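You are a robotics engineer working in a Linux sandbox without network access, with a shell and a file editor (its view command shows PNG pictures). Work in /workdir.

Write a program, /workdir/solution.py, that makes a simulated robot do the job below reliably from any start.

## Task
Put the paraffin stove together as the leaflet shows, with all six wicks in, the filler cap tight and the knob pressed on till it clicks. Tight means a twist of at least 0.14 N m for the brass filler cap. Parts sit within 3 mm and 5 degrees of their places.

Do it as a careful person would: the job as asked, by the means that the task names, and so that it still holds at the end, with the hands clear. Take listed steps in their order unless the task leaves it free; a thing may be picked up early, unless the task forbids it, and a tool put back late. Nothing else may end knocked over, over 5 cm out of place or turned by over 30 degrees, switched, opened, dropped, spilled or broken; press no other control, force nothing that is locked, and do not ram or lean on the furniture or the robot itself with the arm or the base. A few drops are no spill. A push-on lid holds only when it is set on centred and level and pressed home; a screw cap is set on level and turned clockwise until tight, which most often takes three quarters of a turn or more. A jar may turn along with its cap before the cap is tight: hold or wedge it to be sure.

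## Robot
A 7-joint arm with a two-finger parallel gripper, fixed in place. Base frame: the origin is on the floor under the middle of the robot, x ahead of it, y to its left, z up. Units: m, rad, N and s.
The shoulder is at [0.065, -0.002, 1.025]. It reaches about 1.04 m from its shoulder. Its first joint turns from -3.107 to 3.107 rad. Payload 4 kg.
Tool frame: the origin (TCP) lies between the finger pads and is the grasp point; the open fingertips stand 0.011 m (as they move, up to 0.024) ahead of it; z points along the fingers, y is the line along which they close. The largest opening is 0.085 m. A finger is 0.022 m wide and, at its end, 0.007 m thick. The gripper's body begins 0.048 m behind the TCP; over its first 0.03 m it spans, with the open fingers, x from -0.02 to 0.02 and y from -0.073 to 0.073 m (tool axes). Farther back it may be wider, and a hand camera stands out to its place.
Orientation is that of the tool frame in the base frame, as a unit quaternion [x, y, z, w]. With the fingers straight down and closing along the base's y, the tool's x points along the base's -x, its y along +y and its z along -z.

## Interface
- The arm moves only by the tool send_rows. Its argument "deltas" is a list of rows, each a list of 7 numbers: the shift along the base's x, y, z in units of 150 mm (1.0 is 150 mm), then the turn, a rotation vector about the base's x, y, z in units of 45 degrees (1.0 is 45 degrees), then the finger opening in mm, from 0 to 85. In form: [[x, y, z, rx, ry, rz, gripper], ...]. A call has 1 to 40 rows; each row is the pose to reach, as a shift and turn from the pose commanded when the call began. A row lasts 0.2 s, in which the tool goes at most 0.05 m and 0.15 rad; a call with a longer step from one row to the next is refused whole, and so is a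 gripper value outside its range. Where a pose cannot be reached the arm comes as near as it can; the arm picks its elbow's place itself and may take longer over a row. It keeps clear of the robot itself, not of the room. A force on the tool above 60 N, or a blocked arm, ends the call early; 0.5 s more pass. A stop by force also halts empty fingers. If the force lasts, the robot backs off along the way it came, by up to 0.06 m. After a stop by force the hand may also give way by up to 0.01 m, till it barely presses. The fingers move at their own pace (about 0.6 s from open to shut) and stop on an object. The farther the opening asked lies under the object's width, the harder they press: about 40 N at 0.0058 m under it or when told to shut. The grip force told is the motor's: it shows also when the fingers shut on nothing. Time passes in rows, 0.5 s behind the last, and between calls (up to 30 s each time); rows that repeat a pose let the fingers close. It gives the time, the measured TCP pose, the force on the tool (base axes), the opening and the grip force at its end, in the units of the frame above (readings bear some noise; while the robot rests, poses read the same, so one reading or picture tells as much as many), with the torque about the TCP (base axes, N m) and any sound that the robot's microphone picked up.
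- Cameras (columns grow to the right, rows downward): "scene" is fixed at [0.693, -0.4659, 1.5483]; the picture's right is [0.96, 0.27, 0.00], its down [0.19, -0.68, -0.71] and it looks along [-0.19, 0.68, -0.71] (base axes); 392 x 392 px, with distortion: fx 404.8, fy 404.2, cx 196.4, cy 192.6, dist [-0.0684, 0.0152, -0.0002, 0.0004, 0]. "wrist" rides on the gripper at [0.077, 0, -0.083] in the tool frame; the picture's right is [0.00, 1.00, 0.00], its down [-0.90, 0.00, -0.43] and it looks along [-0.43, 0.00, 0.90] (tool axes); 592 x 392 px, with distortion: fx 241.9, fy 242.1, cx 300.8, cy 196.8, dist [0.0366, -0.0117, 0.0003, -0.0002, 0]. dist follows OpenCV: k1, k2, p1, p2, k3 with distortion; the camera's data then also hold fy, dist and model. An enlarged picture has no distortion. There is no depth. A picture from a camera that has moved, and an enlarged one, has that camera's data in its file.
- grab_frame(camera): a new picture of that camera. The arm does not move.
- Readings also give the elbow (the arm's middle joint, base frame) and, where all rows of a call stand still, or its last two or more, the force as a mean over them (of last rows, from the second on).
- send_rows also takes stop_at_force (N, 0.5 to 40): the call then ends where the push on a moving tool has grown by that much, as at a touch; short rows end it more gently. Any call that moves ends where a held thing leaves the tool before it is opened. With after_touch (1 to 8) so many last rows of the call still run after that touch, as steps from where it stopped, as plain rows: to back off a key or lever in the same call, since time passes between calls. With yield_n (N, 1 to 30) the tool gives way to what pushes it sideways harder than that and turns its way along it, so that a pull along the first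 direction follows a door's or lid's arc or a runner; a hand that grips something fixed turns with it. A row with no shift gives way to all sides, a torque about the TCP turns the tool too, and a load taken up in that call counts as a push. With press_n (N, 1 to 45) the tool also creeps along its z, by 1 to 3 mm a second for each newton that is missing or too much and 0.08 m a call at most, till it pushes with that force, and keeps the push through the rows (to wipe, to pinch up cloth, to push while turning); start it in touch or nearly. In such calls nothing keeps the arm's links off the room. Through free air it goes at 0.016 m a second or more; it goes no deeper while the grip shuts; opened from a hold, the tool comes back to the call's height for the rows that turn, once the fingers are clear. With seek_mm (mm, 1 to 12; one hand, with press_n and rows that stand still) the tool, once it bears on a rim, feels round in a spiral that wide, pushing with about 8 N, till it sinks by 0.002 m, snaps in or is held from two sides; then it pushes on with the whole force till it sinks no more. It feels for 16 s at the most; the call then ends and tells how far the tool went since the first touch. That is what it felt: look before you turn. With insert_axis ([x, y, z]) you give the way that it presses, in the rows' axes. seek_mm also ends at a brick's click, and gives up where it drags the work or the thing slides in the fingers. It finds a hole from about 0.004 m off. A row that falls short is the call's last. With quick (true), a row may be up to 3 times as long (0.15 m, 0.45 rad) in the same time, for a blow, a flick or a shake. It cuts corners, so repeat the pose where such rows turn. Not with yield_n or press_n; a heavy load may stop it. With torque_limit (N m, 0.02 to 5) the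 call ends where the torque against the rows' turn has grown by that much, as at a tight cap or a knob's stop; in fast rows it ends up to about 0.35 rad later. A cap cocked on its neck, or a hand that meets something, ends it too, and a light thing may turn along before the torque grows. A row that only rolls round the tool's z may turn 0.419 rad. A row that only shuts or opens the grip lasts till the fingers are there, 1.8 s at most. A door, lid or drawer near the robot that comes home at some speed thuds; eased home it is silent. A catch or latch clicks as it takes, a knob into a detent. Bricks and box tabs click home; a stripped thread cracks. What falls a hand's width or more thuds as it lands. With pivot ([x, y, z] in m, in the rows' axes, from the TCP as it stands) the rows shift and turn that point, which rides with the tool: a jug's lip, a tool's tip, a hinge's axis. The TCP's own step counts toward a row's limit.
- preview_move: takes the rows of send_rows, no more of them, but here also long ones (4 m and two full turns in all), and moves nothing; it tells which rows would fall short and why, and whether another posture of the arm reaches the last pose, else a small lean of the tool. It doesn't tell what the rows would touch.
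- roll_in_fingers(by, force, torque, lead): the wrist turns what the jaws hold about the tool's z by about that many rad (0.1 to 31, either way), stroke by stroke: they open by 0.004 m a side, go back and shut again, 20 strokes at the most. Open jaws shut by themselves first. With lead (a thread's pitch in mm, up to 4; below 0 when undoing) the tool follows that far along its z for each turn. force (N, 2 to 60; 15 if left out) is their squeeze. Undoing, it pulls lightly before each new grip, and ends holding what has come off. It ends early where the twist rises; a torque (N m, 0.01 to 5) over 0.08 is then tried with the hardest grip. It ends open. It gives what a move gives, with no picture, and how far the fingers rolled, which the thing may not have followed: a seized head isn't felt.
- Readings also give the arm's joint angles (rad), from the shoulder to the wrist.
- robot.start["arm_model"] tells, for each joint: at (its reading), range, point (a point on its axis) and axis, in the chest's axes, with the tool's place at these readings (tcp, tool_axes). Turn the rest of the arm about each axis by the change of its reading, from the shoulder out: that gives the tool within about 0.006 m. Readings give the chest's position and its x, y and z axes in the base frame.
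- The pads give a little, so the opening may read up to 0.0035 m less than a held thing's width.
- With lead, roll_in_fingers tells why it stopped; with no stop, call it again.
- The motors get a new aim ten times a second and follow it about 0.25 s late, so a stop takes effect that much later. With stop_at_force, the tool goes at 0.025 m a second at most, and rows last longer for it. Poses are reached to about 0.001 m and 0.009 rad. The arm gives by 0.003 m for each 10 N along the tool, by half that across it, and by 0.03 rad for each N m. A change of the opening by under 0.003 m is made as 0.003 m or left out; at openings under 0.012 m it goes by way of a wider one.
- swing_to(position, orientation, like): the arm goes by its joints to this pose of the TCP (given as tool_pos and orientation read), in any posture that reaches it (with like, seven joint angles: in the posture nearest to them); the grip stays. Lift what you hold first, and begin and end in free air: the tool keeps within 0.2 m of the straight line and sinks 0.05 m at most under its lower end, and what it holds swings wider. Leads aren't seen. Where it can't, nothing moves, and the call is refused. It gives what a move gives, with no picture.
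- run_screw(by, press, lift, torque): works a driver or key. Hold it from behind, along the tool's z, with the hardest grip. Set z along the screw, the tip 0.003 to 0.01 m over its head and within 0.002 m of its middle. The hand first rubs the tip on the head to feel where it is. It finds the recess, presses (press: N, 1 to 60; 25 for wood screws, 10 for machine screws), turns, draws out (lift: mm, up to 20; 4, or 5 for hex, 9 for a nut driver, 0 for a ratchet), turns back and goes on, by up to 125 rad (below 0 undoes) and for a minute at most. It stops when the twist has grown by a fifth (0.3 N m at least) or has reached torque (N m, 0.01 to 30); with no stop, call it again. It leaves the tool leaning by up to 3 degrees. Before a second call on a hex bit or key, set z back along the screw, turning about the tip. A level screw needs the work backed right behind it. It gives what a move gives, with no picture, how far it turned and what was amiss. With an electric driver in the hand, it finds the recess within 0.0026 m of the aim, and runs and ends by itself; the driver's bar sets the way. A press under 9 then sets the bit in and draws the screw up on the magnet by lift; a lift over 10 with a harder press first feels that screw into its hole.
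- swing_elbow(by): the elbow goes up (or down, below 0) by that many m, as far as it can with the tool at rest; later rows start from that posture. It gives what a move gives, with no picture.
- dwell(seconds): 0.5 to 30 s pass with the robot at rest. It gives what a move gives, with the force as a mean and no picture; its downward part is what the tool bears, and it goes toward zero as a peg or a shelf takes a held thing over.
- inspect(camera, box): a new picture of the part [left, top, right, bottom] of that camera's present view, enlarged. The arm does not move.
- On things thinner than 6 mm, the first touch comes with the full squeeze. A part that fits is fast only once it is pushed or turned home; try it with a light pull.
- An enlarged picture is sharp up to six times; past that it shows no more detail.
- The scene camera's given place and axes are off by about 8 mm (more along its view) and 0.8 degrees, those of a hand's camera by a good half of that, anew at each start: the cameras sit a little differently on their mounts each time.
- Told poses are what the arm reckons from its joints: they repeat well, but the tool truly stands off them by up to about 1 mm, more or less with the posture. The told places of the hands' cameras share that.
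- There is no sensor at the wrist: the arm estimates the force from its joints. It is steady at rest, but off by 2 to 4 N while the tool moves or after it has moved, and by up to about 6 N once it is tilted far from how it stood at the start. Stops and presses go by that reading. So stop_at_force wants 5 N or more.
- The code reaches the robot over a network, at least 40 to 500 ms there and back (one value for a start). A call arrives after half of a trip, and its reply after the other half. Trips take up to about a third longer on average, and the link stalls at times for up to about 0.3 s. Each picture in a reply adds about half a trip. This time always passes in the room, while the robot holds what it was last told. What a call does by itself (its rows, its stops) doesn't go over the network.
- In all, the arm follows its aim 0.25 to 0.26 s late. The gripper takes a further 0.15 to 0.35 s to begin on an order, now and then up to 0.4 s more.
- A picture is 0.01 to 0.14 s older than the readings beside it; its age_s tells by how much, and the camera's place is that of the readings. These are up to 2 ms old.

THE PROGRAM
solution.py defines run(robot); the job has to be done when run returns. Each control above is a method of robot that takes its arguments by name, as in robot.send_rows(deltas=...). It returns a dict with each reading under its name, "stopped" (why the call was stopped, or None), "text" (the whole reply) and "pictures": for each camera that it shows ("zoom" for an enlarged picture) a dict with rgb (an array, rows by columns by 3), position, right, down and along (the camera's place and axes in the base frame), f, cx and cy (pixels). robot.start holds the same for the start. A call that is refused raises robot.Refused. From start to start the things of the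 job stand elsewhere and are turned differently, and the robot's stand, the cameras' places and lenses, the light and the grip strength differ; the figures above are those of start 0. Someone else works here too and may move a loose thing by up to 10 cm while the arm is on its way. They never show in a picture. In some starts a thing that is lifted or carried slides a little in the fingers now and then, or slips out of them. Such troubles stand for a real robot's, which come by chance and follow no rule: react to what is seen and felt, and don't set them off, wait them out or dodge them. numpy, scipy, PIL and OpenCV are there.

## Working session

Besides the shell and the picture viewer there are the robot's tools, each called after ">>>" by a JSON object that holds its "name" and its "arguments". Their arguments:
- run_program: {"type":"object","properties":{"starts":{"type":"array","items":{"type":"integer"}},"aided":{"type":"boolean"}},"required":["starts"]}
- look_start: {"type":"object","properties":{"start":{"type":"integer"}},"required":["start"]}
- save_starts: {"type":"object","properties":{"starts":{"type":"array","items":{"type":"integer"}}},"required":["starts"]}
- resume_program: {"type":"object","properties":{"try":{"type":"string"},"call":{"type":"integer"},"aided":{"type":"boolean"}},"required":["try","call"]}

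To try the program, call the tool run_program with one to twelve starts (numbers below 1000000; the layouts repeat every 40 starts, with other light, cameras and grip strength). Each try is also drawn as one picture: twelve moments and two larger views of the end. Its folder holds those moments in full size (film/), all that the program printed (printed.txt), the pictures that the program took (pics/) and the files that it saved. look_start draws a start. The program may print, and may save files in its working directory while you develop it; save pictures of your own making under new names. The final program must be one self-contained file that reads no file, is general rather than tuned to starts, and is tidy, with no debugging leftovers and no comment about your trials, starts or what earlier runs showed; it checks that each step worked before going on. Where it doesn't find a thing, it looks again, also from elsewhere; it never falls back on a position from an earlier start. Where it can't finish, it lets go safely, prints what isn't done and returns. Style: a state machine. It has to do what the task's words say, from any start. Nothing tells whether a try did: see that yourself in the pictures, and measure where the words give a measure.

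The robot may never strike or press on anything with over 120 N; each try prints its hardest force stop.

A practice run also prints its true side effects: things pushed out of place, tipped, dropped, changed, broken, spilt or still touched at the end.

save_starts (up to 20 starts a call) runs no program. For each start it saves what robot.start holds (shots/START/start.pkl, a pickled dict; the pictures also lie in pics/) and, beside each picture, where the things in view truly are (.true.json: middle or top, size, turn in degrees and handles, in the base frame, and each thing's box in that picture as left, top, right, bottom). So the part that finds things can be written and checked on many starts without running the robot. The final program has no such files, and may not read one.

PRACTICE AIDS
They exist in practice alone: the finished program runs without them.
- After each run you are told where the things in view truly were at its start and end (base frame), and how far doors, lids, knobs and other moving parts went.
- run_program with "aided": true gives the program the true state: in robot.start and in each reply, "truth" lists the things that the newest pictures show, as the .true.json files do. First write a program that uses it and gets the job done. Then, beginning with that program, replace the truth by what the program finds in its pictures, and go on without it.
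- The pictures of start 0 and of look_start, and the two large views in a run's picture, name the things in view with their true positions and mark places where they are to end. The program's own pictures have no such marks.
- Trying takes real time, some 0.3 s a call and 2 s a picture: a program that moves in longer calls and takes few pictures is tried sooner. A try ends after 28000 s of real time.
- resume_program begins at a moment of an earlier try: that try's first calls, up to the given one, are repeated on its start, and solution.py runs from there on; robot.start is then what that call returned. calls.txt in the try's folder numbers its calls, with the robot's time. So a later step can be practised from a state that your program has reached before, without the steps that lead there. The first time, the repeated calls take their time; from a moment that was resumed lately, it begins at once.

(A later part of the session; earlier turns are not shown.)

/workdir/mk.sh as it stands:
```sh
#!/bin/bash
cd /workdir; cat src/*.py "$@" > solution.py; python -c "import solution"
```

```bash
cd /workdir && cat src/g_*.py
```

```text
# ---------------------------------------------------------------- looking for things

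SURE, LIKELY, STILL_THERE = 0.5, 0.3, 0.2   # scores at which a match counts, by how wide the search was


def stances_of(kind, step, leaning):
    """The ways in which a thing rests on a bare table, or those in which it leans on something."""
    angle = 2 * step / kind.shape.extent
    tilts = np.multiply(kind.tilts, DEG)
    if leaning:
        tilts = [tilt for tilt in np.arange(angle, max(tilts.max(), 75 * DEG), angle)
                 if abs(tilts - tilt).min() > angle / 2]
    spins = np.arange(0, kind.symmetry, 8 * DEG) if kind.symmetry and not leaning else [0]
    return [turned(resting(kind.shape, direction * tilt), UP * turn, np.zeros(3))
            for tilt in tilts for direction in circle(int(2 * np.pi * np.sin(tilt) / angle) + 1) for turn in spins]


def turn_matters(kind, pose):
    return bool(kind.symmetry) or np.sin(tilt_of(pose)) > 0.1


class Eyes:
    """Keeps the room up to date with the cameras."""

    def __init__(self, arm, room):
        self.arm, self.room = arm, room

    def cruise_over(self, tool):
        """Takes the empty hand to above a pose, keeping over things even if they have been shifted."""
        arm, room = self.arm, self.room
        columns = np.vstack([columns_over(room.rods()) + (0, 0, 0.07, 0), columns_over(room.clutter) + (0, 0, 0.01, 0)])
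        arm.move(*route(arm.tool, tool, hand_balls(arm.opening), columns, room.table, 0.04))

    def look_at(self, point, distance, turn=0.0, slant=16 * DEG):
        tool = viewpoint(point, distance, azimuth_of(point) + turn, self.arm, self.room, slant)
        self.cruise_over(tool)
        if norm(origin(tool) - origin(self.arm.tool)) > 5 * MM:
            self.arm.move(tool, step=0.02)

    def cells_round(self, centre, radius):
        """The squares of the table within reach and within this radius."""
        cells = grid(radius, CELL) + at_height(centre, self.room.table)
        return [cell for cell in cells
                if flat_distance(cell, centre) < radius + CELL / 2 and flat_distance(cell, SHOULDER) < 1.05]

    # ---- the tank

    def green_places(self, view):
        """Where a picture shows large green things, the largest first."""
        green = COLOURS["green"](*cv2.split(view.smooth)).astype(np.uint8)
        green = cv2.morphologyEx(green, cv2.MORPH_CLOSE, np.ones((7, 7)))
        _, _, stats, centres = cv2.connectedComponentsWithStats(green)
        order = [k for k in np.argsort(-stats[:, cv2.CC_STAT_AREA]) if k and stats[k, cv2.CC_STAT_AREA] > 150]
        places = view.on_plane(centres[order], self.room.table + 0.06)
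        return [place for place in places if 0.25 < flat_distance(place, SHOULDER) < 0.95][:3]

    def spot_tank(self):
        """Looks for the bare tank, at any height near the table's, among the green things in the wrist's view."""
        view = self.arm.photo()
        stances = [frame(UP * lift, UP * turn) for lift in (-0.025, 0, 0.025) for turn in turns_by(12 * DEG)]
        cells = [at_height(place, self.room.table) for place in self.green_places(view)]
        for rough in scan([view], TANK.shape, stances, cells, 3 * MM, 2):
            close = self.arm.photo(apply(rough.pose, TANK.shape.skin), 0.02)
            found = self.apparent_tank(close, rough.pose, (0, 120, 240))
            if found.score > 0.45:
                return found.pose
        return None

    def apparent_tank(self, view, pose, turns=(0,)):
        """The pose at which the tank appears in one picture, whatever the error of the camera's mount."""
        poses = [moved(pose, UP * lift * MM) @ spin((turn + trim) * DEG)
                 for lift in (-12, -6, 0, 6, 12) for turn in turns for trim in (-4, 0, 4)]
        rough = best_match([view], TANK.shape, poses, grid(0.021, 1.5 * MM), 1.5 * MM)
        return fit([view], TANK.shape, rough.pose, (5, 5, 8, 1, 1, 3), reaches=(2, 1.5, 1, 0.6))

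    def calibrate(self):
        """Sees the tank from several sides, and so learns the camera's mount and the table's height."""
        room, views, apparent = self.room, [], []
        for turn, distance, slant in ((0, 0.3, 48), (75, 0.26, 40), (0, 0.2, 0), (-75, 0.26, 40)):
            self.look_at(apply(room.tank.pose, UP * DECK * MM), distance, turn * DEG, slant * DEG)
            views.append(self.arm.photo(room.tank.skin, 0.012))
            apparent.append(self.apparent_tank(views[-1], room.tank.pose).pose)
        level = frame(origin(apparent[0]), UP * yaw(apparent[0]))
        found = fit(views, TANK.shape, level, (20, 20, 20, 0.05, 0.05, 3), apparent=apparent)
        if min(match([view], TANK.shape, found.pose).score for view in views) < 0.55:
            self.arm.mount.offset = np.eye(4)
            return False
        room.tank.pose, room.table = found.pose, found.pose[2, 3]
        return True

    def stove_near(self, pose, views, reach):
        """The best match of the tank, with all that sits on it, near a pose."""
        room = self.room
        blockers = room.rods(without=[room.tank, *room.seated()])
        found = settle(views, room.stove(), pose, reach, 6 * DEG, blockers)
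        if room.seated(RING):
            return found
        seated = [place_rods(found.pose @ inverse(room.tank.pose), part.rods) for part in room.seated()]
        bare = fit(views, TANK.shape, found.pose, (0.7, 0.7, 0.2, 0, 0, 0.5), blockers=np.vstack([blockers, *seated]),
                   reaches=(0.8, 0.5))
        return found._replace(pose=bare.pose)

    def measure_stove(self, spot=None):
        """Finds the tank again from where the hand is, with a closer look at a spot. Tells whether it is in view."""
        arm, room = self.arm, self.room
        views = [arm.photo(room.tank.skin, 0.01)] + ([] if spot is None else [arm.photo([spot], 0.04)])
        found = self.stove_near(room.tank.pose, views, 8 * MM)
        if found.score < LIKELY:
            view = arm.photo()
            stances = [spin(yaw(room.tank.pose) + turn * DEG) for turn in range(-42, 43, 6)]
            cells, blockers = self.cells_round(room.tank.middle, CELL), room.rods(without=[room.tank, *room.seated()])
            rough = scan([view], room.stove(), stances, cells, 3 * MM, 4, blockers=blockers)
            other = best_of(self.stove_near(candidate.pose, [view], 5 * MM) for candidate in rough)
            if norm(origin(other.pose) - origin(found.pose)) > 6 * MM:
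                other = self.stove_near(other.pose, [arm.photo(apply(other.pose, TANK.shape.skin), 0.01)], 5 * MM)
                found = other if other.score > found.score else found
        if found.score > 0.16:
            room.relocate(room.tank, frame(at_height(origin(found.pose), room.table), UP * yaw(found.pose)))
        return found.score > 0.16

    def find_stove(self):
        """Takes the empty hand over the stove and measures it, from other sides too if need be."""
        for turn, distance, slant in ((0, 0.3, 24), (60, 0.36, 32), (-60, 0.36, 32)):
            self.look_at(apply(self.room.tank.pose, UP * DECK * MM), distance, turn * DEG, slant * DEG)
            if self.measure_stove():
                return
        raise Trouble("the tank is not to be seen")

    # ---- the loose parts

    def find_standing(self, thing, views, cells):
        """Searches these cells for a thing that stands upright on the table."""
        kind, room = thing.kind, self.room
        stances = [spin(turn) for turn in np.arange(0, kind.symmetry or 1e-6, 10 * DEG)]
        turn, step = (6 * DEG, 5 * MM) if kind.symmetry else (0, 2.5 * MM)
        found = [settle(views, kind.shape, rough.pose, 8 * MM, turn)
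                 for rough in scan(views, kind.shape, stances, cells, step, 6 if kind is RACK else 3)]
        if kind is RACK:
            found = [rack._replace(score=0.1 + min(rack.score, self.contents_of(rack.pose, views))) for rack in found]
        best = max((other for other in found if room.has_space_for(thing, other.pose)),
                   key=lambda other: other.score, default=None)
        if best and best.score > LIKELY:
            thing.pose = moved(best.pose, UP * (room.table - best.pose[2, 3]))

    def contents_of(self, rack, views):
        """The score of the clearest wick or leg in the holes of a rack at this pose."""
        return max(best_match(views, kind.shape, rack_holes(rack), grid(2 * MM, MM)).score for kind in (WICK, LEG))

    def read_rack(self, turn):
        """Sees which holes of the rack hold legs and which wicks."""
        room, rack = self.room, self.room.rack
        across = wrap(yaw(rack.pose) + np.pi / 2 - azimuth_of(rack.middle), np.pi)
        self.look_at(apply(rack.pose, UP * 0.04), 0.3, across + turn)
        views = [self.arm.photo(np.vstack([rack.skin, rack.skin + UP * 0.13]), 0.005)]
        room.relocate(rack, settle(views, RACK.shape, rack.pose, 8 * MM, 4 * DEG).pose)
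        for kind in (LEG, WICK):
            found = [settle(views, kind.shape, hole, 3 * MM, blockers=room.rods()) for hole in room.empty_holes()]
            wanted = [part for part in room.loose(kind) if part.pose is None]
            for part, best in zip(wanted, sorted(found, key=lambda other: -other.score)):
                if best.score > 0.18:
                    part.pose, part.base = best.pose, rack

    def table_places(self, offsets):
        """Places on the table, given by how far they lie to the left of the tank and beyond it; and the way beyond."""
        tank = origin(self.room.tank.pose)
        beyond = yaw(self.room.tank.pose) + np.pi / 2
        beyond = beyond if abs(wrap(beyond - azimuth_of(tank))) < 40 * DEG else azimuth_of(tank)
        return [tank + compass(beyond + np.pi / 2) * left + compass(beyond) * ahead for left, ahead in offsets], beyond

    def survey(self, round_number):
        """Looks over the table on both sides of the tank for all that is missing; each round from other places."""
        arm, room = self.arm, self.room
        shift = ((0, 0), (0.1, -0.08), (-0.1, 0.06))[round_number % 3]
        places, beyond = self.table_places(np.add([(0.33, 0.1), (0.1, 0.02), (-0.18, 0.07), (-0.4, 0.02)], shift))
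        wide, close = [], []
        for place in places:
            self.look_at(place, 0.44, beyond - azimuth_of(place))
            wide.append(arm.photo())
            close += [arm.photo([place + compass(beyond) * depth], 0.17) for depth in (-0.12, 0.08)]
        cells = [cell for cell in self.cells_round(room.tank.middle, 0.7)
                 if any(view.holds(view.project(cell), -40) for view in close)]
        for thing in (*room.loose(), room.rack):
            if thing.pose is None and thing.kind not in (WICK, LEG):
                self.find_standing(thing, close, cells)
        if room.rack.pose is not None and any(part.pose is None for part in room.loose(WICK) + room.loose(LEG)):
            self.read_rack((0, 40, -40)[round_number % 3] * DEG)
        room.map_clutter(wide)

    def look_round(self, place, spread):
        """Pictures of a place from above and from two sides."""
        views = []
        for turn, slant in ((spread, 40), (0, 12), (-spread, 40)):
            self.look_at(place, 0.3, turn * DEG, slant * DEG)
            views.append(self.arm.photo([place], 0.14))
        return views

    def locate(self, part, views, place):
        """The best match of a part near a place, however it lies and whatever it lies on."""
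        room, kind, shape = self.room, part.kind, part.shape
        blockers, ground = room.rods(), room.ground()
        step = float(np.clip(shape.extent / 14, 2.5 * MM, 6 * MM))
        spins = np.arange(0, kind.symmetry or 1e-6, 4 * DEG)
        nests = [moved(room.seat(other), -UP * sunk * MM) for other in room.open_steps(kind) for sunk in {0, other.sink}]
        nests += room.empty_holes() if kind in (WICK, LEG) else []
        nested = [settle(views, shape, nest, 2 * MM, 2 * DEG * bool(kind.symmetry), blockers)
                  for nest in nests if flat_distance(origin(nest), place) < 0.18]
        level, askew = [], []
        for leaning in (False, True):
            for rough in scan(views, shape, stances_of(kind, step, leaning), self.cells_round(place, CELL), step, 10,
                              ground):
                askew.append(polish(views, shape, rough.pose, step, spins, blockers))
                if not leaning:
                    turn = 6 * DEG * turn_matters(kind, rough.pose)
                    level.append(settle(views, shape, rough.pose, 2 * step, turn, blockers))
            found = nested + [other for other in level if room.has_space_for(part, other.pose)]
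            found += [other._replace(size=0.9 * other.size) for other in askew if room.has_space_for(part, other.pose)]
            if best_of(found).score > SURE:
                break
        return best_of(found)

    def search(self, part):
        """Looks for a part where it was last seen, then all over the table. Tells whether it has been found."""
        room = self.room
        places, _ = self.table_places(product((-0.42, -0.21, 0, 0.21, 0.42), (-0.1, 0.11)))
        if part.last_seen is not None:
            last = at_height(part.last_seen, room.table)
            places = [last, last] + sorted(places, key=lambda place: norm(place - last))
        for number, place in enumerate(places):
            if 0.25 < flat_distance(place, SHOULDER) < 0.95:
                place = place + UP * (0.06 if flat_distance(place, room.tank.middle) < 0.12 else 0.02)
                found = self.locate(part, self.look_round(place, 30 if number == 1 else 75), place)
                if found.score > LIKELY:
                    part.pose = found.pose
                    return True
        return False

    def measure_loose(self, part):
        """Measures a loose part near its last place. Tells whether it is there."""
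        views = [self.arm.photo(part.skin, 0.012)]
        turn = 4 * DEG * turn_matters(part.kind, part.pose)
        found = settle(views, part.shape, part.pose, 8 * MM, turn, self.room.rods(without=[part]))
        if found.score > STILL_THERE:
            part.pose = found.pose
        return found.score > STILL_THERE

    def measure_held(self, part, held):
        """The pose in the tool's frame of a part that was held so, but may have slid."""
        arm, shape = self.arm, part.shape
        pose, pads = arm.tool @ held, arm.tool @ frame(UP * (fingertip(arm.width) - GRIP_DEPTH))
        views = [arm.photo(apply(pose, shape.skin), 0.014)]
        pivot = frame(origin(pads), swing(axis(pads), -axis(pose))) @ moved(pads, -origin(pads))
        steady = fit(views, shape, pose, (1.5, 0.6, 0.2, 1.5, 2, 1.5), pivot)
        poses = [turned(pose, pads[:3, 1] * angle * DEG, origin(pads)) for angle in range(-30, 31, 2)]
        shifts = np.array([pads[:3, 0] * x - UP * z for x, z in product(range(-8, 9), range(-6, 37))]) * MM
        slid = fit(views, shape, best_match(views, shape, poses, shifts, 1.2 * MM).pose, (2, 0.6, 2, 1.5, 3, 1.5), pads)
        return inverse(arm.tool) @ (slid if slid.score > LIKELY and slid.merit > 1.4 * steady.merit else steady).pose

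    def measure_seated(self, part, play_up=0.2):
        """The best match of a part near the seat on which it should lie."""
        views, blockers = [self.arm.photo(part.skin, 0.01)], self.room.rods(without=[part])
        rough = match(views, part.shape, part.pose, grid(4 * MM, MM), MM, blockers)
        play = (1, 1, play_up, 1, 1, 2 if part.kind.symmetry else 0)
        return fit(views, part.shape, rough.pose, play, blockers=blockers)
```

```bash
cd /workdir && cat src/h_*.py; cat exp/hooks.py
```

```text
# ---------------------------------------------------------------- the job

CAP_TORQUE, CAP_LEAD = 0.25, 2.0    # N m, mm
MOST_TRIES = 10                     # for one step


class Hopeless(Exception):
    """The job cannot be finished."""


class Job:
    """The state machine. Each state is a method that gives the next state, or None at the end."""

    def __init__(self, robot):
        self.robot = robot
        self.arm, self.room = Arm(robot), Room()
        self.eyes = Eyes(self.arm, self.room)
        self.surveys = self.steps_done = 0
        self.part = self.grip = self.held = self.setting = None
        self.tries = self.detours = self.misses = 0
        self.failed = []        # tool poses that have gone wrong in this step
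        self.target = None      # the tool pose that the hand is on its way to
        self.trouble = None

    @property
    def step(self):
        return STEPS[self.steps_done]

    def run(self):
        state = self.find_tank
        while state:
            try:
                state = state()
            except (Trouble, self.robot.Refused) as trouble:
                print(f"{state.__name__}: {trouble}")
                self.trouble, self.tries = trouble, self.tries + 1
                state = self.recover if self.tries < MOST_TRIES else self.give_up
            except Hopeless as reason:
                print(f"{state.__name__}: {reason}")
                state = self.give_up

    def planner(self):
        return Planner(self.room, self.part, self.step, self.failed, self.detours)

    # ---- finding the things

    def find_tank(self):
        arm, eyes, room = self.arm, self.eyes, self.room
        room.tank.pose = None
        arm.move(within_reach(moved(arm.tool, UP * max(room.table + 0.42 - arm.tool[2, 3], 0))))
        all_round = [at_height(SHOULDER + 0.55 * compass(angle * DEG), room.table) for angle in (45, 0, 90, -45, -90)]
        for place in eyes.green_places(arm.scene()) + all_round:
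            arm.swing_to(viewpoint(place, 0.42, azimuth_of(place), arm, room))
            room.tank.pose = eyes.spot_tank()
            if room.tank.pose is not None and eyes.calibrate():
                return self.survey
        raise Hopeless("the tank is not to be seen")

    def survey(self):
        room = self.room
        self.eyes.survey(self.surveys)
        self.surveys += 1
        missing = any(thing.pose is None for thing in (room.rack, *room.parts))
        return self.survey if missing and self.surveys < 3 else self.choose_part

    def choose_part(self):
        """Takes up the next step with the part of its kind that is easiest to get at."""
        room = self.room
        self.tries, self.detours, self.failed = 0, 0, []
        if self.steps_done == len(STEPS):
            return self.finish
        for part in room.seated():
            if part.step is self.step:
                self.part = part
                return self.fasten
        known = [part for part in room.loose(self.step.kind) if part.pose is not None]
        if not known:
            self.part = room.loose(self.step.kind)[0]
            return self.search
        self.part = min(known, key=lambda part: flat_distance(part.middle, room.tank.middle))
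        return self.approach

    def search(self):
        """Finds a part that is not where it was thought to be."""
        room, part = self.room, self.part
        part.lose()
        self.eyes.find_stove()
        if not self.eyes.search(part):
            raise Hopeless(f"the {part.kind.name} is not to be seen")
        for step in room.open_steps(part.kind):
            if room.is_on_seat(part.pose, step):
                part.base, part.step = room.tank, step
                return self.fasten if step is self.step else self.choose_part
        if flat_distance(part.middle, room.tank.middle) < 0.1 and part.middle[2] > room.table + 0.05:
            part.base = room.tank
        return self.approach

    # ---- taking a part to its seat

    def approach(self):
        """Goes to the part, and measures it from high above and from near by."""
        arm, eyes, part = self.arm, self.eyes, self.part
        self.grip = self.planner().best_grip()[1]
        if self.grip is None:
            raise Hopeless(f"the {part.kind.name} lies where the hand cannot get at it")
        self.target, on_part = self.grip.tool, inverse(part.pose) @ self.grip.tool
        arm.opening = self.grip.width + OPEN_BY
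        eyes.cruise_over(drawn_back(self.target, 0.045))
        if eyes.measure_loose(part):
            arm.move(drawn_back(part.pose @ on_part, 0.045), step=0.018)
            if eyes.measure_loose(part):
                self.target = part.pose @ on_part
                return self.take_hold
        raise Trouble(f"the {part.kind.name} is not where it was")

    def take_hold(self):
        arm, part, tool, width = self.arm, self.part, self.target, self.grip.width
        arm.move(drawn_back(tool, 0.03))
        if arm.feel(tool, 8):
            if norm(origin(tool) - origin(arm.tool)) > 3 * MM:
                raise Trouble("the hand met something")
            arm.nudge(UP * 0.8 * MM)
        arm.set_opening(0)
        if not max(width - 3 * MM, 0.8 * MM) < arm.width < width + 3 * MM:
            raise Trouble(f"the fingers did not close on the {part.kind.name}")
        self.held = moved(inverse(arm.tool) @ tool, origin(inverse(arm.tool) @ tool) * (0, -1, 0)) @ self.grip.held
        arm.holding, arm.sounds, part.base, self.misses = True, [], None, 0
        return self.carry

    def check_hold(self):
        """Measures the part in the hand. Tells whether it still sits there about as it did."""
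        before, skin = self.held, self.part.shape.skin
        self.held = self.eyes.measure_held(self.part, before)
        self.part.pose = self.arm.tool @ self.held
        return norm(apply(before, skin) - apply(self.held, skin)).max() < 6 * MM

    def carry(self):
        """Takes the part over its seat or its resting place, with a look at it before it passes over the stove."""
        arm, room, part = self.arm, self.room, self.part
        planner = self.planner()
        if self.misses > 2:
            planner.goals = [goal for goal in planner.goals if not goal[2]] or planner.goals
        self.setting = planner.best_setting(self.held, self.grip.width)[1]
        if self.setting is None:
            raise Hopeless(f"there is no way to set the {part.kind.name} down")
        self.target = self.setting.tool
        load = apply(self.held, np.vstack([part.shape.skin, part.shape.middle]))
        balls = np.vstack([hand_balls(arm.width), np.c_[load, np.full(len(load), 2 * MM)]])
        stove_top = max(thing.skin[:, 2].max() for thing in (room.tank, *room.seated())) + 4 * MM
        columns = np.vstack([columns_over(planner.rods), [*room.tank.middle[:2], 0.16, stove_top]])
        way = route(arm.tool, self.target, balls, columns, room.table, 0.016, planner.ground)
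        summit = int(np.argmax([pose[2, 3] > way[-1][2, 3] - 2 * MM for pose in way]))
        lifts = np.arange(0.02, way[0][2, 3] - arm.tool[2, 3] - 0.02, 0.02)
        arm.move(*[within_reach(moved(arm.tool, UP * lift), origin(self.held)) for lift in lifts], way[0], step=0.012)
        if summit:
            arm.move(*way[1:summit + 1], step=0.03)
        if not self.check_hold():
            self.tries += 1
            return self.carry if self.tries < MOST_TRIES else self.give_up
        arm.move(*way[summit:], step=0.03)
        return self.line_up if self.setting.on_seat else self.set_down

    def tool_for(self, height):
        """The tool pose that holds the part level and straight over its seat, its foot at this height."""
        pose, seat = self.target @ self.held, self.room.seat(self.step)
        pose = turned(pose, swing(axis(pose), UP), origin(pose))
        if self.part.kind.symmetry:
            pose = turned(pose, UP * wrap(yaw(seat) - yaw(pose), self.part.kind.symmetry), origin(pose))
        return moved(pose, at_height(origin(seat), self.room.table + height) - origin(pose)) @ inverse(self.held)

    def line_up(self):
        """Brings the part just over its guide, measuring it and the stove till they agree."""
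        arm, room, part, step = self.arm, self.room, self.part, self.step
        for _ in range(6):
            planned, steady = origin(room.seat(step)), self.check_hold()
            if not self.eyes.measure_stove(planned):
                raise Trouble("the tank is not where it was")
            if not steady or flat_distance(planned, origin(room.seat(step))) > 0.012:
                self.tries += 1
                return self.carry if self.tries < MOST_TRIES else self.give_up
            wanted = self.tool_for((step.entry + 5) * MM)
            off = origin(wanted @ self.held) - origin(part.pose)
            if norm(off[:2]) < 1.2 * MM and abs(off[2]) < 4 * MM and tilt_of(part.pose) < 1.2 * DEG:
                break
            if off[2] < -6 * MM and norm(off[:2]) > 3 * MM:
                arm.move(moved(arm.tool, at_height(off, 0)), step=0.01)
            if arm.feel(wanted, 8):
                arm.rise(0.012)
        return self.lower

    def lower(self):
        """Lowers the part till it rests on its seat, or till it will slide home by itself."""
        arm, room, part, step = self.arm, self.room, self.part, self.step
        planned = (self.target @ self.held)[2, 3] - room.table
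        seat = step.seat[2] * MM
        arm.feel(self.tool_for(np.clip(planned, seat + 1.5 * MM, seat + 21 * MM) if step.drop else seat - 2 * MM))
        part.pose = arm.tool @ self.held
        if part.pose[2, 3] - room.table < (step.entry - 6 if step.drop else step.seat[2] + 3.5) * MM:
            return self.let_go
        arm.rise(room.table + (step.entry + 5) * MM - part.pose[2, 3])
        self.misses, self.tries = self.misses + 1, self.tries + 1
        if self.tries >= MOST_TRIES:
            raise Hopeless(f"the {part.kind.name} does not go onto its seat")
        return self.line_up if self.misses <= 2 else self.carry

    def release(self):
        arm = self.arm
        arm.set_opening(self.grip.width + RELEASE_BY)
        arm.move(within_reach(drawn_back(arm.tool, 0.045)), step=0.01)

    def let_go(self):
        """Leaves the part on its seat and checks that it is there."""
        room, part = self.room, self.part
        self.release()
        part.pose = frame(origin(room.seat(self.step)), UP * yaw(part.pose))
        found = self.eyes.measure_seated(part)
        if found.score < STILL_THERE or not room.is_on_seat(found.pose, self.step):
            raise Trouble(f"the {part.kind.name} is not seen on its seat")
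        part.pose, part.base, part.step = found.pose, room.tank, self.step
        return self.fasten

    def set_down(self):
        """Puts the part on bare table, to take a better hold of it."""
        arm, part = self.arm, self.part
        arm.feel(moved(self.target, -UP * 3 * MM))
        part.pose = self.target @ self.held
        self.release()
        self.detours += 1
        return self.approach if self.detours < 5 else self.give_up

    # ---- making the knob and the cap fast

    def fasten(self):
        return {KNOB: self.press_knob, CAP: self.tighten_cap}.get(self.part.kind, self.step_done)

    def fast_height(self):
        return self.room.table + (self.step.seat[2] - self.step.sink) * MM

    def go_over(self, point, opening, pitches):
        """Takes the hand over a point. Gives the steepest tool pose in reach that has the fingertips there."""
        arm, room = self.arm, self.room
        rods, balls = room.obstacles(without=[self.part]), hand_balls(opening)
        tools = [hand_down(point, azimuth_of(point) + turn, pitch) @ frame(-UP * fingertip(opening))
                 for pitch, turn in product(pitches, np.arange(-90, 91, 15) * DEG)]
        choices = [(strain(tool) + strain(moved(tool, UP * 0.03)) + 10 * pitch_of(tool), tool) for tool in tools]
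        self.target = cheapest(choices, lambda tool: crowding(place_balls(tool, balls), rods, room.table))[1]
        if self.target is None:
            raise Hopeless(f"the {self.part.kind.name} is out of reach")
        self.eyes.cruise_over(moved(self.target, UP * 0.03))
        return self.target

    def press_knob(self):
        """Presses on the knob with the shut fingertips, harder and harder and always straight down, till it clicks."""
        arm, part = self.arm, self.part
        if not arm.has_heard("snap"):
            arm.opening = 0
            tool = self.go_over(apply(part.pose, UP * 18 * MM), 0, np.arange(0, 21, 4) * DEG)
            if pitch_of(tool) > DEG:
                tool = moved(tool, compass(heading_of(tool)) * 8 * MM + UP * 0.011 * np.sin(pitch_of(tool)))
            arm.move(moved(tool, UP * 0.02), moved(tool, UP * 0.004), step=0.015)
            arm.nudge(np.zeros(3))
            rest, inward = arm.force.copy(), -compass(azimuth_of(origin(tool)))
            arm.feel(moved(tool, -UP * 0.004), 5)
            for push in (8, 14, 20, 26, 32, 38, 44, 50, 50):
                if not arm.has_heard("snap"):
                    missing = UP * push - (arm.force - rest)
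                    arm.nudge((-missing * (0.3, 0.3, 0.65) + inward * missing[2] * 0.1) * MM)
            arm.rise(0.05)
        if not arm.has_heard("snap"):
            raise Trouble("the knob did not click")
        part.pose[2, 3] = self.fast_height()
        return self.step_done

    def tighten_cap(self):
        """Screws the cap down till the twist says that it is tight, and sees that it has gone home."""
        arm, part = self.arm, self.part
        width = CAP.holds[0].width * MM
        arm.opening = width + OPEN_BY
        tool = self.go_over(apply(part.pose, UP * 3 * MM), width, [0])
        arm.move(moved(tool, UP * 0.018), step=0.015)
        if arm.feel(tool, 8):
            raise Trouble("the hand met something")
        tight = arm.screw(3.5, CAP_TORQUE, CAP_LEAD)
        arm.set_opening(width + OPEN_BY)
        arm.rise(0.045)
        part.pose[2, 3] = self.fast_height()
        if not tight or not self.eyes.measure_stove():
            raise Trouble("the cap did not get tight")
        found = self.eyes.measure_seated(part, play_up=2)
        if found.score < STILL_THERE or found.pose[2, 3] > self.fast_height() + 2.5 * MM:
            raise Trouble("the cap has not gone home")
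        return self.step_done

    def step_done(self):
        self.steps_done += 1
        return self.choose_part

    # ---- trouble, and the end

    def recover(self):
        """Backs away from what went wrong, and goes on with the part in the hand or looks for it again."""
        arm, part = self.arm, self.part
        if isinstance(self.trouble, Slipped):
            part.pose = arm.tool @ self.held
        elif self.target is not None:
            self.failed.append(self.target)
        if part is not None and not arm.holding and self.grip is not None:
            arm.set_opening(max(arm.opening, self.grip.width + RELEASE_BY))
            arm.feel(within_reach(drawn_back(arm.tool, 0.04)), 15)
        arm.rise(0.04)
        if isinstance(self.trouble, FellShort):
            self.unwind()
        if part is None:
            return self.survey if self.surveys else self.find_tank
        self.misses += 1
        return self.carry if arm.holding else self.search

    def unwind(self):
        """Rises clear of everything and takes the arm's easiest posture."""
        arm = self.arm
        home = at_height(SHOULDER + 0.45 * compass(azimuth_of(origin(arm.tool))), self.room.table + 0.42)
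        arm.follow([within_reach(moved(arm.tool, UP * (home[2] - arm.tool[2, 3])))], 0.02, np.inf)
        arm.swing_to(hand_down(home, azimuth_of(home), 15 * DEG))

    def give_up(self):
        """Sets down what the hand holds, takes the hand clear and tells what is left undone."""
        arm = self.arm
        try:
            if arm.holding:
                self.misses = self.detours = MOST_TRIES
                if self.carry() == self.line_up:
                    self.target = self.tool_for(self.step.seat[2] * MM)
                self.set_down()
            arm.rise(0.1)
        except (Trouble, Hopeless, self.robot.Refused) as trouble:
            print(f"give_up: {trouble}")
        print("Not done:", ", ".join(step.kind.name for step in STEPS[self.steps_done:]))

    def finish(self):
        self.arm.rise(0.08)
        print("The stove is complete.")


def run(robot):
    Job(robot).run()


# ======== development hooks
import pickle, time, functools, sys
np.set_printoptions(precision=1, suppress=True, linewidth=200)
DEV = dict(job=None, n=0, log=[], photos=[], t0=time.process_time(), clock=0, calls=0, drop=None, drops={}, skip=False, rng=np.random.default_rng(1))
def _pose_txt(p):
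    if p is None: return 'None'
    j = DEV['job']; z = j.room.table
    return '(%.1f %.1f %.1f) tilt %.1f dir %.0f yaw %.1f' % (p[0,3]*1e3, p[1,3]*1e3, (p[2,3]-z)*1e3, tilt_of(p)/DEG, bearing(axis(p))/DEG, yaw(p)/DEG)
def _snap(job):
    r = job.room; T = [r.tank, r.rack, *r.parts]
    return dict(mount=job.arm.mount.offset, table=r.table, opening=job.arm.opening, tool=job.arm.tool, width=job.arm.width, done=job.steps_done, part=T.index(job.part) if job.part in T else None,
        things=[(None if t.pose is None else t.pose.copy(), T.index(t.base) if t.base else None, [s is t.step for s in STEPS].index(True) if t.step else None) for t in T])
def _state(name):
    f = getattr(Job, name)
    @functools.wraps(f)
    def g(self, *a):
        DEV['job'] = self
        print('>>', name, self.step.kind.name if self.steps_done < len(STEPS) else '', 't=%.0f cpu=%.0f call=%d' % (DEV['clock'], time.process_time()-DEV['t0'], DEV['calls']))
        if name in ('choose_part', 'approach'): DEV['log'].append(dict(what=name, snap=_snap(self), call=DEV['calls']))
        return f(self, *a)
    setattr(Job, name, g)
for _n in 'find_tank survey choose_part search approach take_hold carry line_up lower let_go set_down press_knob tighten_cap recover unwind give_up finish'.split(): _state(_n)
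_read0 = Arm._read
def _read(self, r):
    DEV['clock'] = r.get('clock', 0); DEV['q'] = r.get('joint angles')
    extra = [l for l in r.get('text','').split('\n') if l and l.split(':')[0] not in ('clock','tool_pos','orientation','wrist_force','moment','gripper_width','grasp_force','joint angles','elbow','chest position','chest axes','mean force') and 'joints allow' not in l]
    if r.get('stopped') or r.get('heard') or 'out of reach' in r.get('text',''):
        print('   !!', (r.get('stopped') or '').replace('the force on the tool changed by as much as was asked; the commanded pose now lies on the row\'s line, as far along as the tool got','TOUCH'), '|', r.get('heard'), '| F', np.array(r['wrist_force']), 'w %.1f' % (r['gripper_width']*1e3), 'tcp', np.array(r['tool_pos'])*1e3, 'q', np.array(r['joint angles']), [e[:190] for e in extra if not e.startswith(('stopped','heard','stops so'))])
    return _read0(self, r)
Arm._read = _read
_photo0 = Arm.photo
def _photo(self, *a, **k):
    v = _photo0(self, *a, **k); v.n = DEV['n']; DEV['n'] += 1; DEV['photos'].append(dict(tool=v.tool, width=v.width, truth=DEV.get('truth'), clock=DEV['clock'], tag=DEV.get('tag')))
    return v
Arm.photo = _photo
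TN = {'knob':'red wick knob','filler cap':'brass filler cap','wick':'cotton wick','inner sleeve':'inner burner sleeve','outer sleeve':'outer burner sleeve','chimney':'green chimney','leg':'stove leg','top ring':'black top ring','pan support':'pan support','tank':'stove tank'}
def _true(kind, pose):
    T = DEV.get('truth') or []
    T = T.get('things', []) if isinstance(T, dict) else T
    L = [t for t in T if t['name'] == TN[kind.name]]
    if not L or pose is None: return ''
    c = apply(pose, kind.shape.middle)
    t = min(L, key=lambda t: norm(t['centre'] - c))
    return '| T-e %s tilt %s yaw %s' % ((t['centre'] - c) * 1e3, t['tilt'], t['yaw'])
def _keep(name, *results):
    f = globals()[name]
    def g(*a, **k):
        r = f(*a, **k); DEV.setdefault('r_' + name, []).append(r); return r
    globals()[name] = g
_keep('fit'); _keep('settle')
def _eye(name, report):
    f = getattr(Eyes, name)
    def g(self, *a, **k):
        job = DEV['job']; snap = _snap(job); n0 = DEV['n']; DEV['r_fit'] = []; DEV['r_settle'] = []; t0 = time.process_time()
        r = f(self, *a, **k)
        ns = [v.n for v in a[1]] if name == 'locate' else list(range(n0, DEV['n']))
        print('     ', name, 'v', ns, report(self, r, *a))
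        DEV['log'].append(dict(what=name, snap=snap, after=_snap(job), views=ns, args=[x for x in a if isinstance(x, np.ndarray)], result=tuple(r) if isinstance(r, Match) else r, call=DEV['calls']))
        return r
    setattr(Eyes, name, g)
_eye('measure_loose', lambda e, r, p: 'score %.2f %s %s' % (DEV['r_settle'][-1].score, _pose_txt(DEV['r_settle'][-1].pose), _true(p.kind, DEV['r_settle'][-1].pose)))
_eye('measure_stove', lambda e, r, *a: 'scores %s %s %s' % (' '.join('%.2f' % m.score for m in DEV['r_settle']), _pose_txt(e.room.tank.pose), _true(TANK, e.room.tank.pose)))
_eye('measure_held', lambda e, r, p, h: 'steady %.2f/%.0f slid %.2f/%.0f change %s %.1fdeg w %.1f %s' % (DEV['r_fit'][0].score, DEV['r_fit'][0].merit, DEV['r_fit'][1].score, DEV['r_fit'][1].merit, (origin(e.arm.tool @ r) - origin(e.arm.tool @ h)) * 1e3, turn_along([r, h]) / DEG, e.arm.width * 1e3, _true(p.kind, e.arm.tool @ r)))
_eye('measure_seated', lambda e, r, p, *a: 'score %.2f off %s tilt %.1f yaw %.1f %s' % (r.score, (origin(r.pose) - origin(e.room.seat(DEV['job'].step))) * 1e3, tilt_of(r.pose) / DEG, wrap(yaw(r.pose) - yaw(e.room.tank.pose), p.kind.symmetry or 1e-3) / DEG, _true(p.kind, r.pose)))
_eye('locate', lambda e, r, p, *a: 'LOCATE %s score %.2f size %.0f %s %s' % (p.kind.name, r.score, r.size, _pose_txt(r.pose), _true(p.kind, r.pose)))
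def _tool_txt(t): return 'rel %.0f pitch %.0f roll %.0f' % (wrap(heading_of(t)-azimuth_of(origin(t)))/DEG, pitch_of(t)/DEG, np.arcsin(t[2,1])/DEG)
_bg0 = Planner.best_grip
def _bg(self):
    c, g = _bg0(self)
    if g is not None: print('      grip cost %.2f' % c, g.family, _tool_txt(g.tool), 'crowd %.1f' % self.crowding(g.tool, g.width + OPEN_BY), _pose_txt(self.part.pose))
    return c, g
Planner.best_grip = _bg
_bs0 = Planner.best_setting
def _bs(self, held, width, bound=np.inf):
    c, s = _bs0(self, held, width, bound)
    if s is not None and np.isinf(bound): print('      setting cost %.2f' % c, 'seat' if s.on_seat else 'ASIDE', _tool_txt(s.tool), _pose_txt(s.tool @ held))
    return c, s
Planner.best_setting = _bs
_route0 = route
def route(start, goal, balls, columns, table, spacing, ground=None):
    way = _route0(start, goal, balls, columns, table, spacing, ground)
    job = DEV['job']
    if ground:
        DEV['log'].append(dict(what='route', snap=_snap(job), way=np.array(way), load=balls[-1], goal=goal))
        key = job.steps_done
        if DEV['drops'].get(key, 0) > 0:
            pts = [origin(start) + UP * h for h in np.arange(0, way[0][2,3] - start[2,3], .016)] + [origin(p) for p in way]
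            pts = [p for p in pts if p[2] > start[2,3] + 0.05] or pts[-1:]
            DEV['drop'] = pts[DEV['rng'].integers(len(pts))]
    return way
_send0 = Arm._send
def _send(self, poses, **o):
    if DEV['drop'] is not None and self.holding:
        hit = [k for k, p in enumerate(poses) if norm(origin(p) - DEV['drop']) < 0.016]
        if hit:
            k = max(hit[0] - 1, 0); poses = (poses + poses[-1:] * 3)[:k + 4][:40]; DEV['drop'] = None; DEV['drops'][DEV['job'].steps_done] -= 1
            rows = [[*(origin(p) - origin(self.aim)) / 0.15, *rotvec_of(p @ inverse(self.aim)) / (np.pi / 4), 0 if i < k else min(self.width * 1e3 + 14, 85)] for i, p in enumerate(poses)]
            self.holding = False; self._read(self.robot.send_rows(deltas=np.array(rows).tolist())); self._read(self.robot.dwell(seconds=.6)); self.opening = self.width
            print('   DROPPED on purpose at', origin(self.tool) * 1e3); raise Slipped('dropped on purpose')
    return _send0(self, poses, **o)
Arm._send = _send
class _Counter:
    def __init__(s, r): s._r = r
    def __getattr__(s, n):
        a = getattr(s._r, n)
        if n in ('Refused', 'start'): return a
        def f(**k):
            DEV['calls'] += 1
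            r = a(**k)
            if r.get('truth') is not None: DEV['truth'] = r['truth']
            return r
        return f
_give0 = Job.give_up
def _give(self):
    if not DEV['skip'] or self.part is None: return _give0(self)
    print('SKIPPING', self.step.kind.name); _give0(self)
    if self.arm.holding: self.release()
    self.part.lose(); self.part.kind = RACK; self.steps_done += 1
    return self.choose_part
Job.give_up = _give
def run(robot):
    try:
        job = Job(_Counter(robot)); DEV['job'] = job
        DEV['rng'] = np.random.default_rng(int(abs(robot.start['tool_pos'][0]) * 1e6) + DEV.get('seed', 0))
        job.run()
    except Exception:
        import traceback; traceback.print_exc(file=sys.stdout); print('CRASH')
    finally:
        r = job.room
        pickle.dump(dict(log=DEV['log'], photos=DEV['photos'], clutter=r.clutter, free=r.free, map_points=r.map_points, cam=job.arm.camera_in_tool), open('log.pkl', 'wb'))
        print(' ' * 3000)
```

```bash
cd /workdir && ./mk.sh exp/hooks.py && cat t10.py && cat show.py && cat dev.py tools.py && ls exp runs | head -80
```

```text
from dev import *
def old_room(f):
    s=pickle.load(open(f,'rb')); r=Room(); r.table=s['table']; r.clutter=s['clutter']; T=[r.tank,r.rack,*r.parts]
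    for t,(p,b,st) in zip(T,s['things']): t.pose=p; t.base=T[b] if b is not None else None
    r.map_points=grid(0.7,MAP_STEP)+at_height(origin(r.tank.pose),r.table); free=np.zeros((141,141),bool)
    c=np.round((s['bare'][:,:2]-r.map_points[0,:2])/.01).astype(int).clip(0,140); free[c[:,0],c[:,1]]=True
    col=columns_over(r.rods()); free|=((norm(r.map_points[:,None,:2]-col[:,:2])-1.25*col[:,2]).min(1)<.022).reshape(141,141)
    r.free=ndimage.binary_closing(free,np.ones((3,3))); return r
def tt(t): return 'rel %4.0f pitch %3.0f roll %3.0f' % (wrap(heading_of(t)-azimuth_of(origin(t)))/DEG, pitch_of(t)/DEG, np.arcsin(t[2,1])/DEG)
def picture(room):
    g=room.ground(); im=np.zeros(g.heights.shape+(3,),np.uint8); im[g.on_table]=90; im[...,2]=np.clip(g.clearances*2000,0,255); h=(g.heights-room.table); m=h>.001; im[m]=np.c_[h[m]*0,80+h[m]*1100,h[m]*0].clip(0,255)
    for c in room.clutter: cv2.circle(im,tuple(int(a) for a in g._cells(c[:3])[::-1]),1,(int(100+c[6]*500),0,0),-1)
    return g,im
if __name__=='__main__':
  ims=[]
  for run in ('017_start0','017_start2','017_start3','017_start9'):
    room=old_room(f'runs/{run}/state_0031.pkl'); g,im=picture(room); print(run)
    for step in STEPS:
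        part=min(room.loose(step.kind),key=lambda p:flat_distance(p.middle,room.tank.middle)); t0=time.time()
        pl=Planner(room,part,step,[],0); t1=time.time(); c,gr=pl.best_grip(); t2=time.time()
        held=gr.held; c2,se=pl.best_setting(held,gr.width)
        load=apply(held,np.vstack([part.shape.skin,part.shape.middle])); balls=np.vstack([hand_balls(gr.width),np.c_[load,np.full(len(load),2*MM)]])
        top=max(t.skin[:,2].max() for t in (room.tank,*room.seated()))+.004
        way=route(gr.tool,se.tool,balls,np.vstack([columns_over(pl.rods),[*room.tank.middle[:2],.16,top]]),room.table,.016,pl.ground); t3=time.time()
        if c>1.7 or step.kind in (RING,PAN): print('%-12s %5.2f'%(step.kind.name,c),gr.family[0],tt(gr.tool),'->',se.on_seat,'%.2f'%c2,tt(se.tool),'foot z %.0f..%.0f'%tuple(((w@held)[2,3]-room.table)*1e3 for w in (way[0],way[-1])),'tilt %.0f'%(max(tilt_of(w@held) for w in way)/DEG),'t %.1f %.1f %.1f'%(t1-t0,t2-t1,t3-t2))
        for w in way:
            p=w@held; cv2.circle(im,tuple(int(a) for a in g._cells(origin(p))[::-1]),1,(255,int(np.clip(255-(p[2,3]-room.table-.035)*3000,0,255)),255),-1)
        part.pose=room.seat(step); part.step=step; part.base=room.tank
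    ims.append(im[80:480,80:480])
  mosaic(ims,2,'tmp/show.png',1.5)
"""show.py run name [view numbers]: overlays logged fits"""
from dev import *
def shape_of(name):
    return {k.name:k.shape for k in (TANK,RACK,KNOB,CAP,WICK,INNER,OUTER,CHIMNEY,LEG,RING,PAN)}.get(name,TANK.shape)
class Run:
    def __init__(s,run):
        s.dir=glob.glob(f'/workdir/runs/{run}*')[0] if '_' not in run else f'/workdir/runs/{run}'
        s.files=sorted(glob.glob(s.dir+'/pics/*_zoom.png')); s.log=pickle.load(open(s.dir+'/fits.pkl','rb'))
        s.info={}
        for e in s.log:
            for n,t,w in e['views']: s.info[n]=(t,w)
        s.photos=pickle.load(open(s.dir+'/photos.pkl','rb')) if glob.glob(s.dir+'/photos.pkl') else []
        for n,p in enumerate(s.photos): s.info[n]=(p['tool'],p['width'])
        s.mount=Mount(); s.mount.offset=s.log[-1]['mount']
    def view(s,n):
        f=s.files[n]; d=json.load(open(f[:-4]+'.json')); d['rgb']=np.array(Image.open(f).convert('RGB'))
        t,w=s.info.get(n,(None,None))
        return View(d,s.mount,t,w)
    def fits(s,n,name=None): return [e for e in s.log if n in [v[0] for v in e['views']] and name in (None,e['name'])]
if __name__=='__main__':
    R=Run(sys.argv[1]); ims=[]
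    for a in sys.argv[2:]:
        n,_,k=a.partition(':'); n=int(n); v=R.view(n); F=R.fits(n)
        if k=='-' or not F: ims.append(v.rgb.copy())
        else:
            F=[F[int(k)]] if k else [max(F,key=lambda e:e['score'])]
            ims.append(draw(v,[(shape_of(e['name']),e['pose']) for e in F],blockers=F[0]['blockers']))
        cv2.putText(ims[-1],a,(5,20),0,.6,(255,255,0),2)
    mosaic(ims,2 if len(ims)<=4 else 3,'/workdir/tmp/show.png',1 if len(ims)<=4 else .8)
import sys,glob,time; sys.path.insert(0,'/workdir')
for f in sorted(glob.glob('/workdir/src/*.py')): exec(compile(open(f).read(),f,'exec'))
from tools import *
np.set_printoptions(precision=2,suppress=True,linewidth=170)
def mkview(d,mount):
    T=np.eye(4); T[:3,:3]=d['R']; T[:3,3]=d['p']
    return View(d,mount,T,d['w'])
def draw(v,items,s=1,blockers=NO_RODS,im=None):
    if im is None: im=cv2.resize(v.rgb,None,fx=s,fy=s,interpolation=cv2.INTER_CUBIC)
    for shape,pose in items:
        local=v.edges_of(shape,pose,blockers).local
        for u in v.pixels(local):
            if abs(u).max()<5000: cv2.circle(im,tuple(int(a) for a in np.round((u+.5)*s-.5)),1,(255,0,255),-1)
    return im
import pickle, json, numpy as np, cv2
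from PIL import Image
def load(s): return pickle.load(open(f'/workdir/shots/{s}/start.pkl','rb'))
def mosaic(ims, cols, path, scale=1):
    h=max(i.shape[0] for i in ims); w=max(i.shape[1] for i in ims)
    rows=(len(ims)+cols-1)//cols
    M=np.zeros((rows*h,cols*w,3),np.uint8)
    for k,i in enumerate(ims):
        if i.ndim==2: i=np.dstack([i]*3)
        M[(k//cols)*h:(k//cols)*h+i.shape[0],(k%cols)*w:(k%cols)*w+i.shape[1]]=i
    if scale!=1: M=cv2.resize(M,None,fx=scale,fy=scale,interpolation=cv2.INTER_CUBIC if scale>1 else cv2.INTER_AREA)
    Image.fromarray(M).save(path)
import glob
def pics(run, kind='zoom'):
    out=[]
    for f in sorted(glob.glob(f'/workdir/runs/{run}/pics/*_{kind}.png')):
        d=json.load(open(f[:-4]+'.json')); d['rgb']=np.array(Image.open(f).convert('RGB')); d['file']=f
        out.append(d)
    return out
exp:
arm1.py
base0.py
e2.py
e3.py
e4.py
hooks.py
m1.py
m2.py
m3.py
phys.py
sides.py
slide.py
vis0.py

runs:
002_start1
003_start0
004_start0
005_start0
006_start9
007_start9
008_start9
009_start9
010_start9
011_start9
012_start0
013_start0
013_start1
013_start2
013_start3
013_start4
013_start5
013_start6
013_start7
013_start8
013_start9
014_start9
015_start9
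016_start2
016_start3
016_start9
017_start0
017_start2
017_start3
017_start9
018_start0
018_start3
018_start4
018_start5
018_start9
019_start11
019_start13
019_start6
019_start7
```

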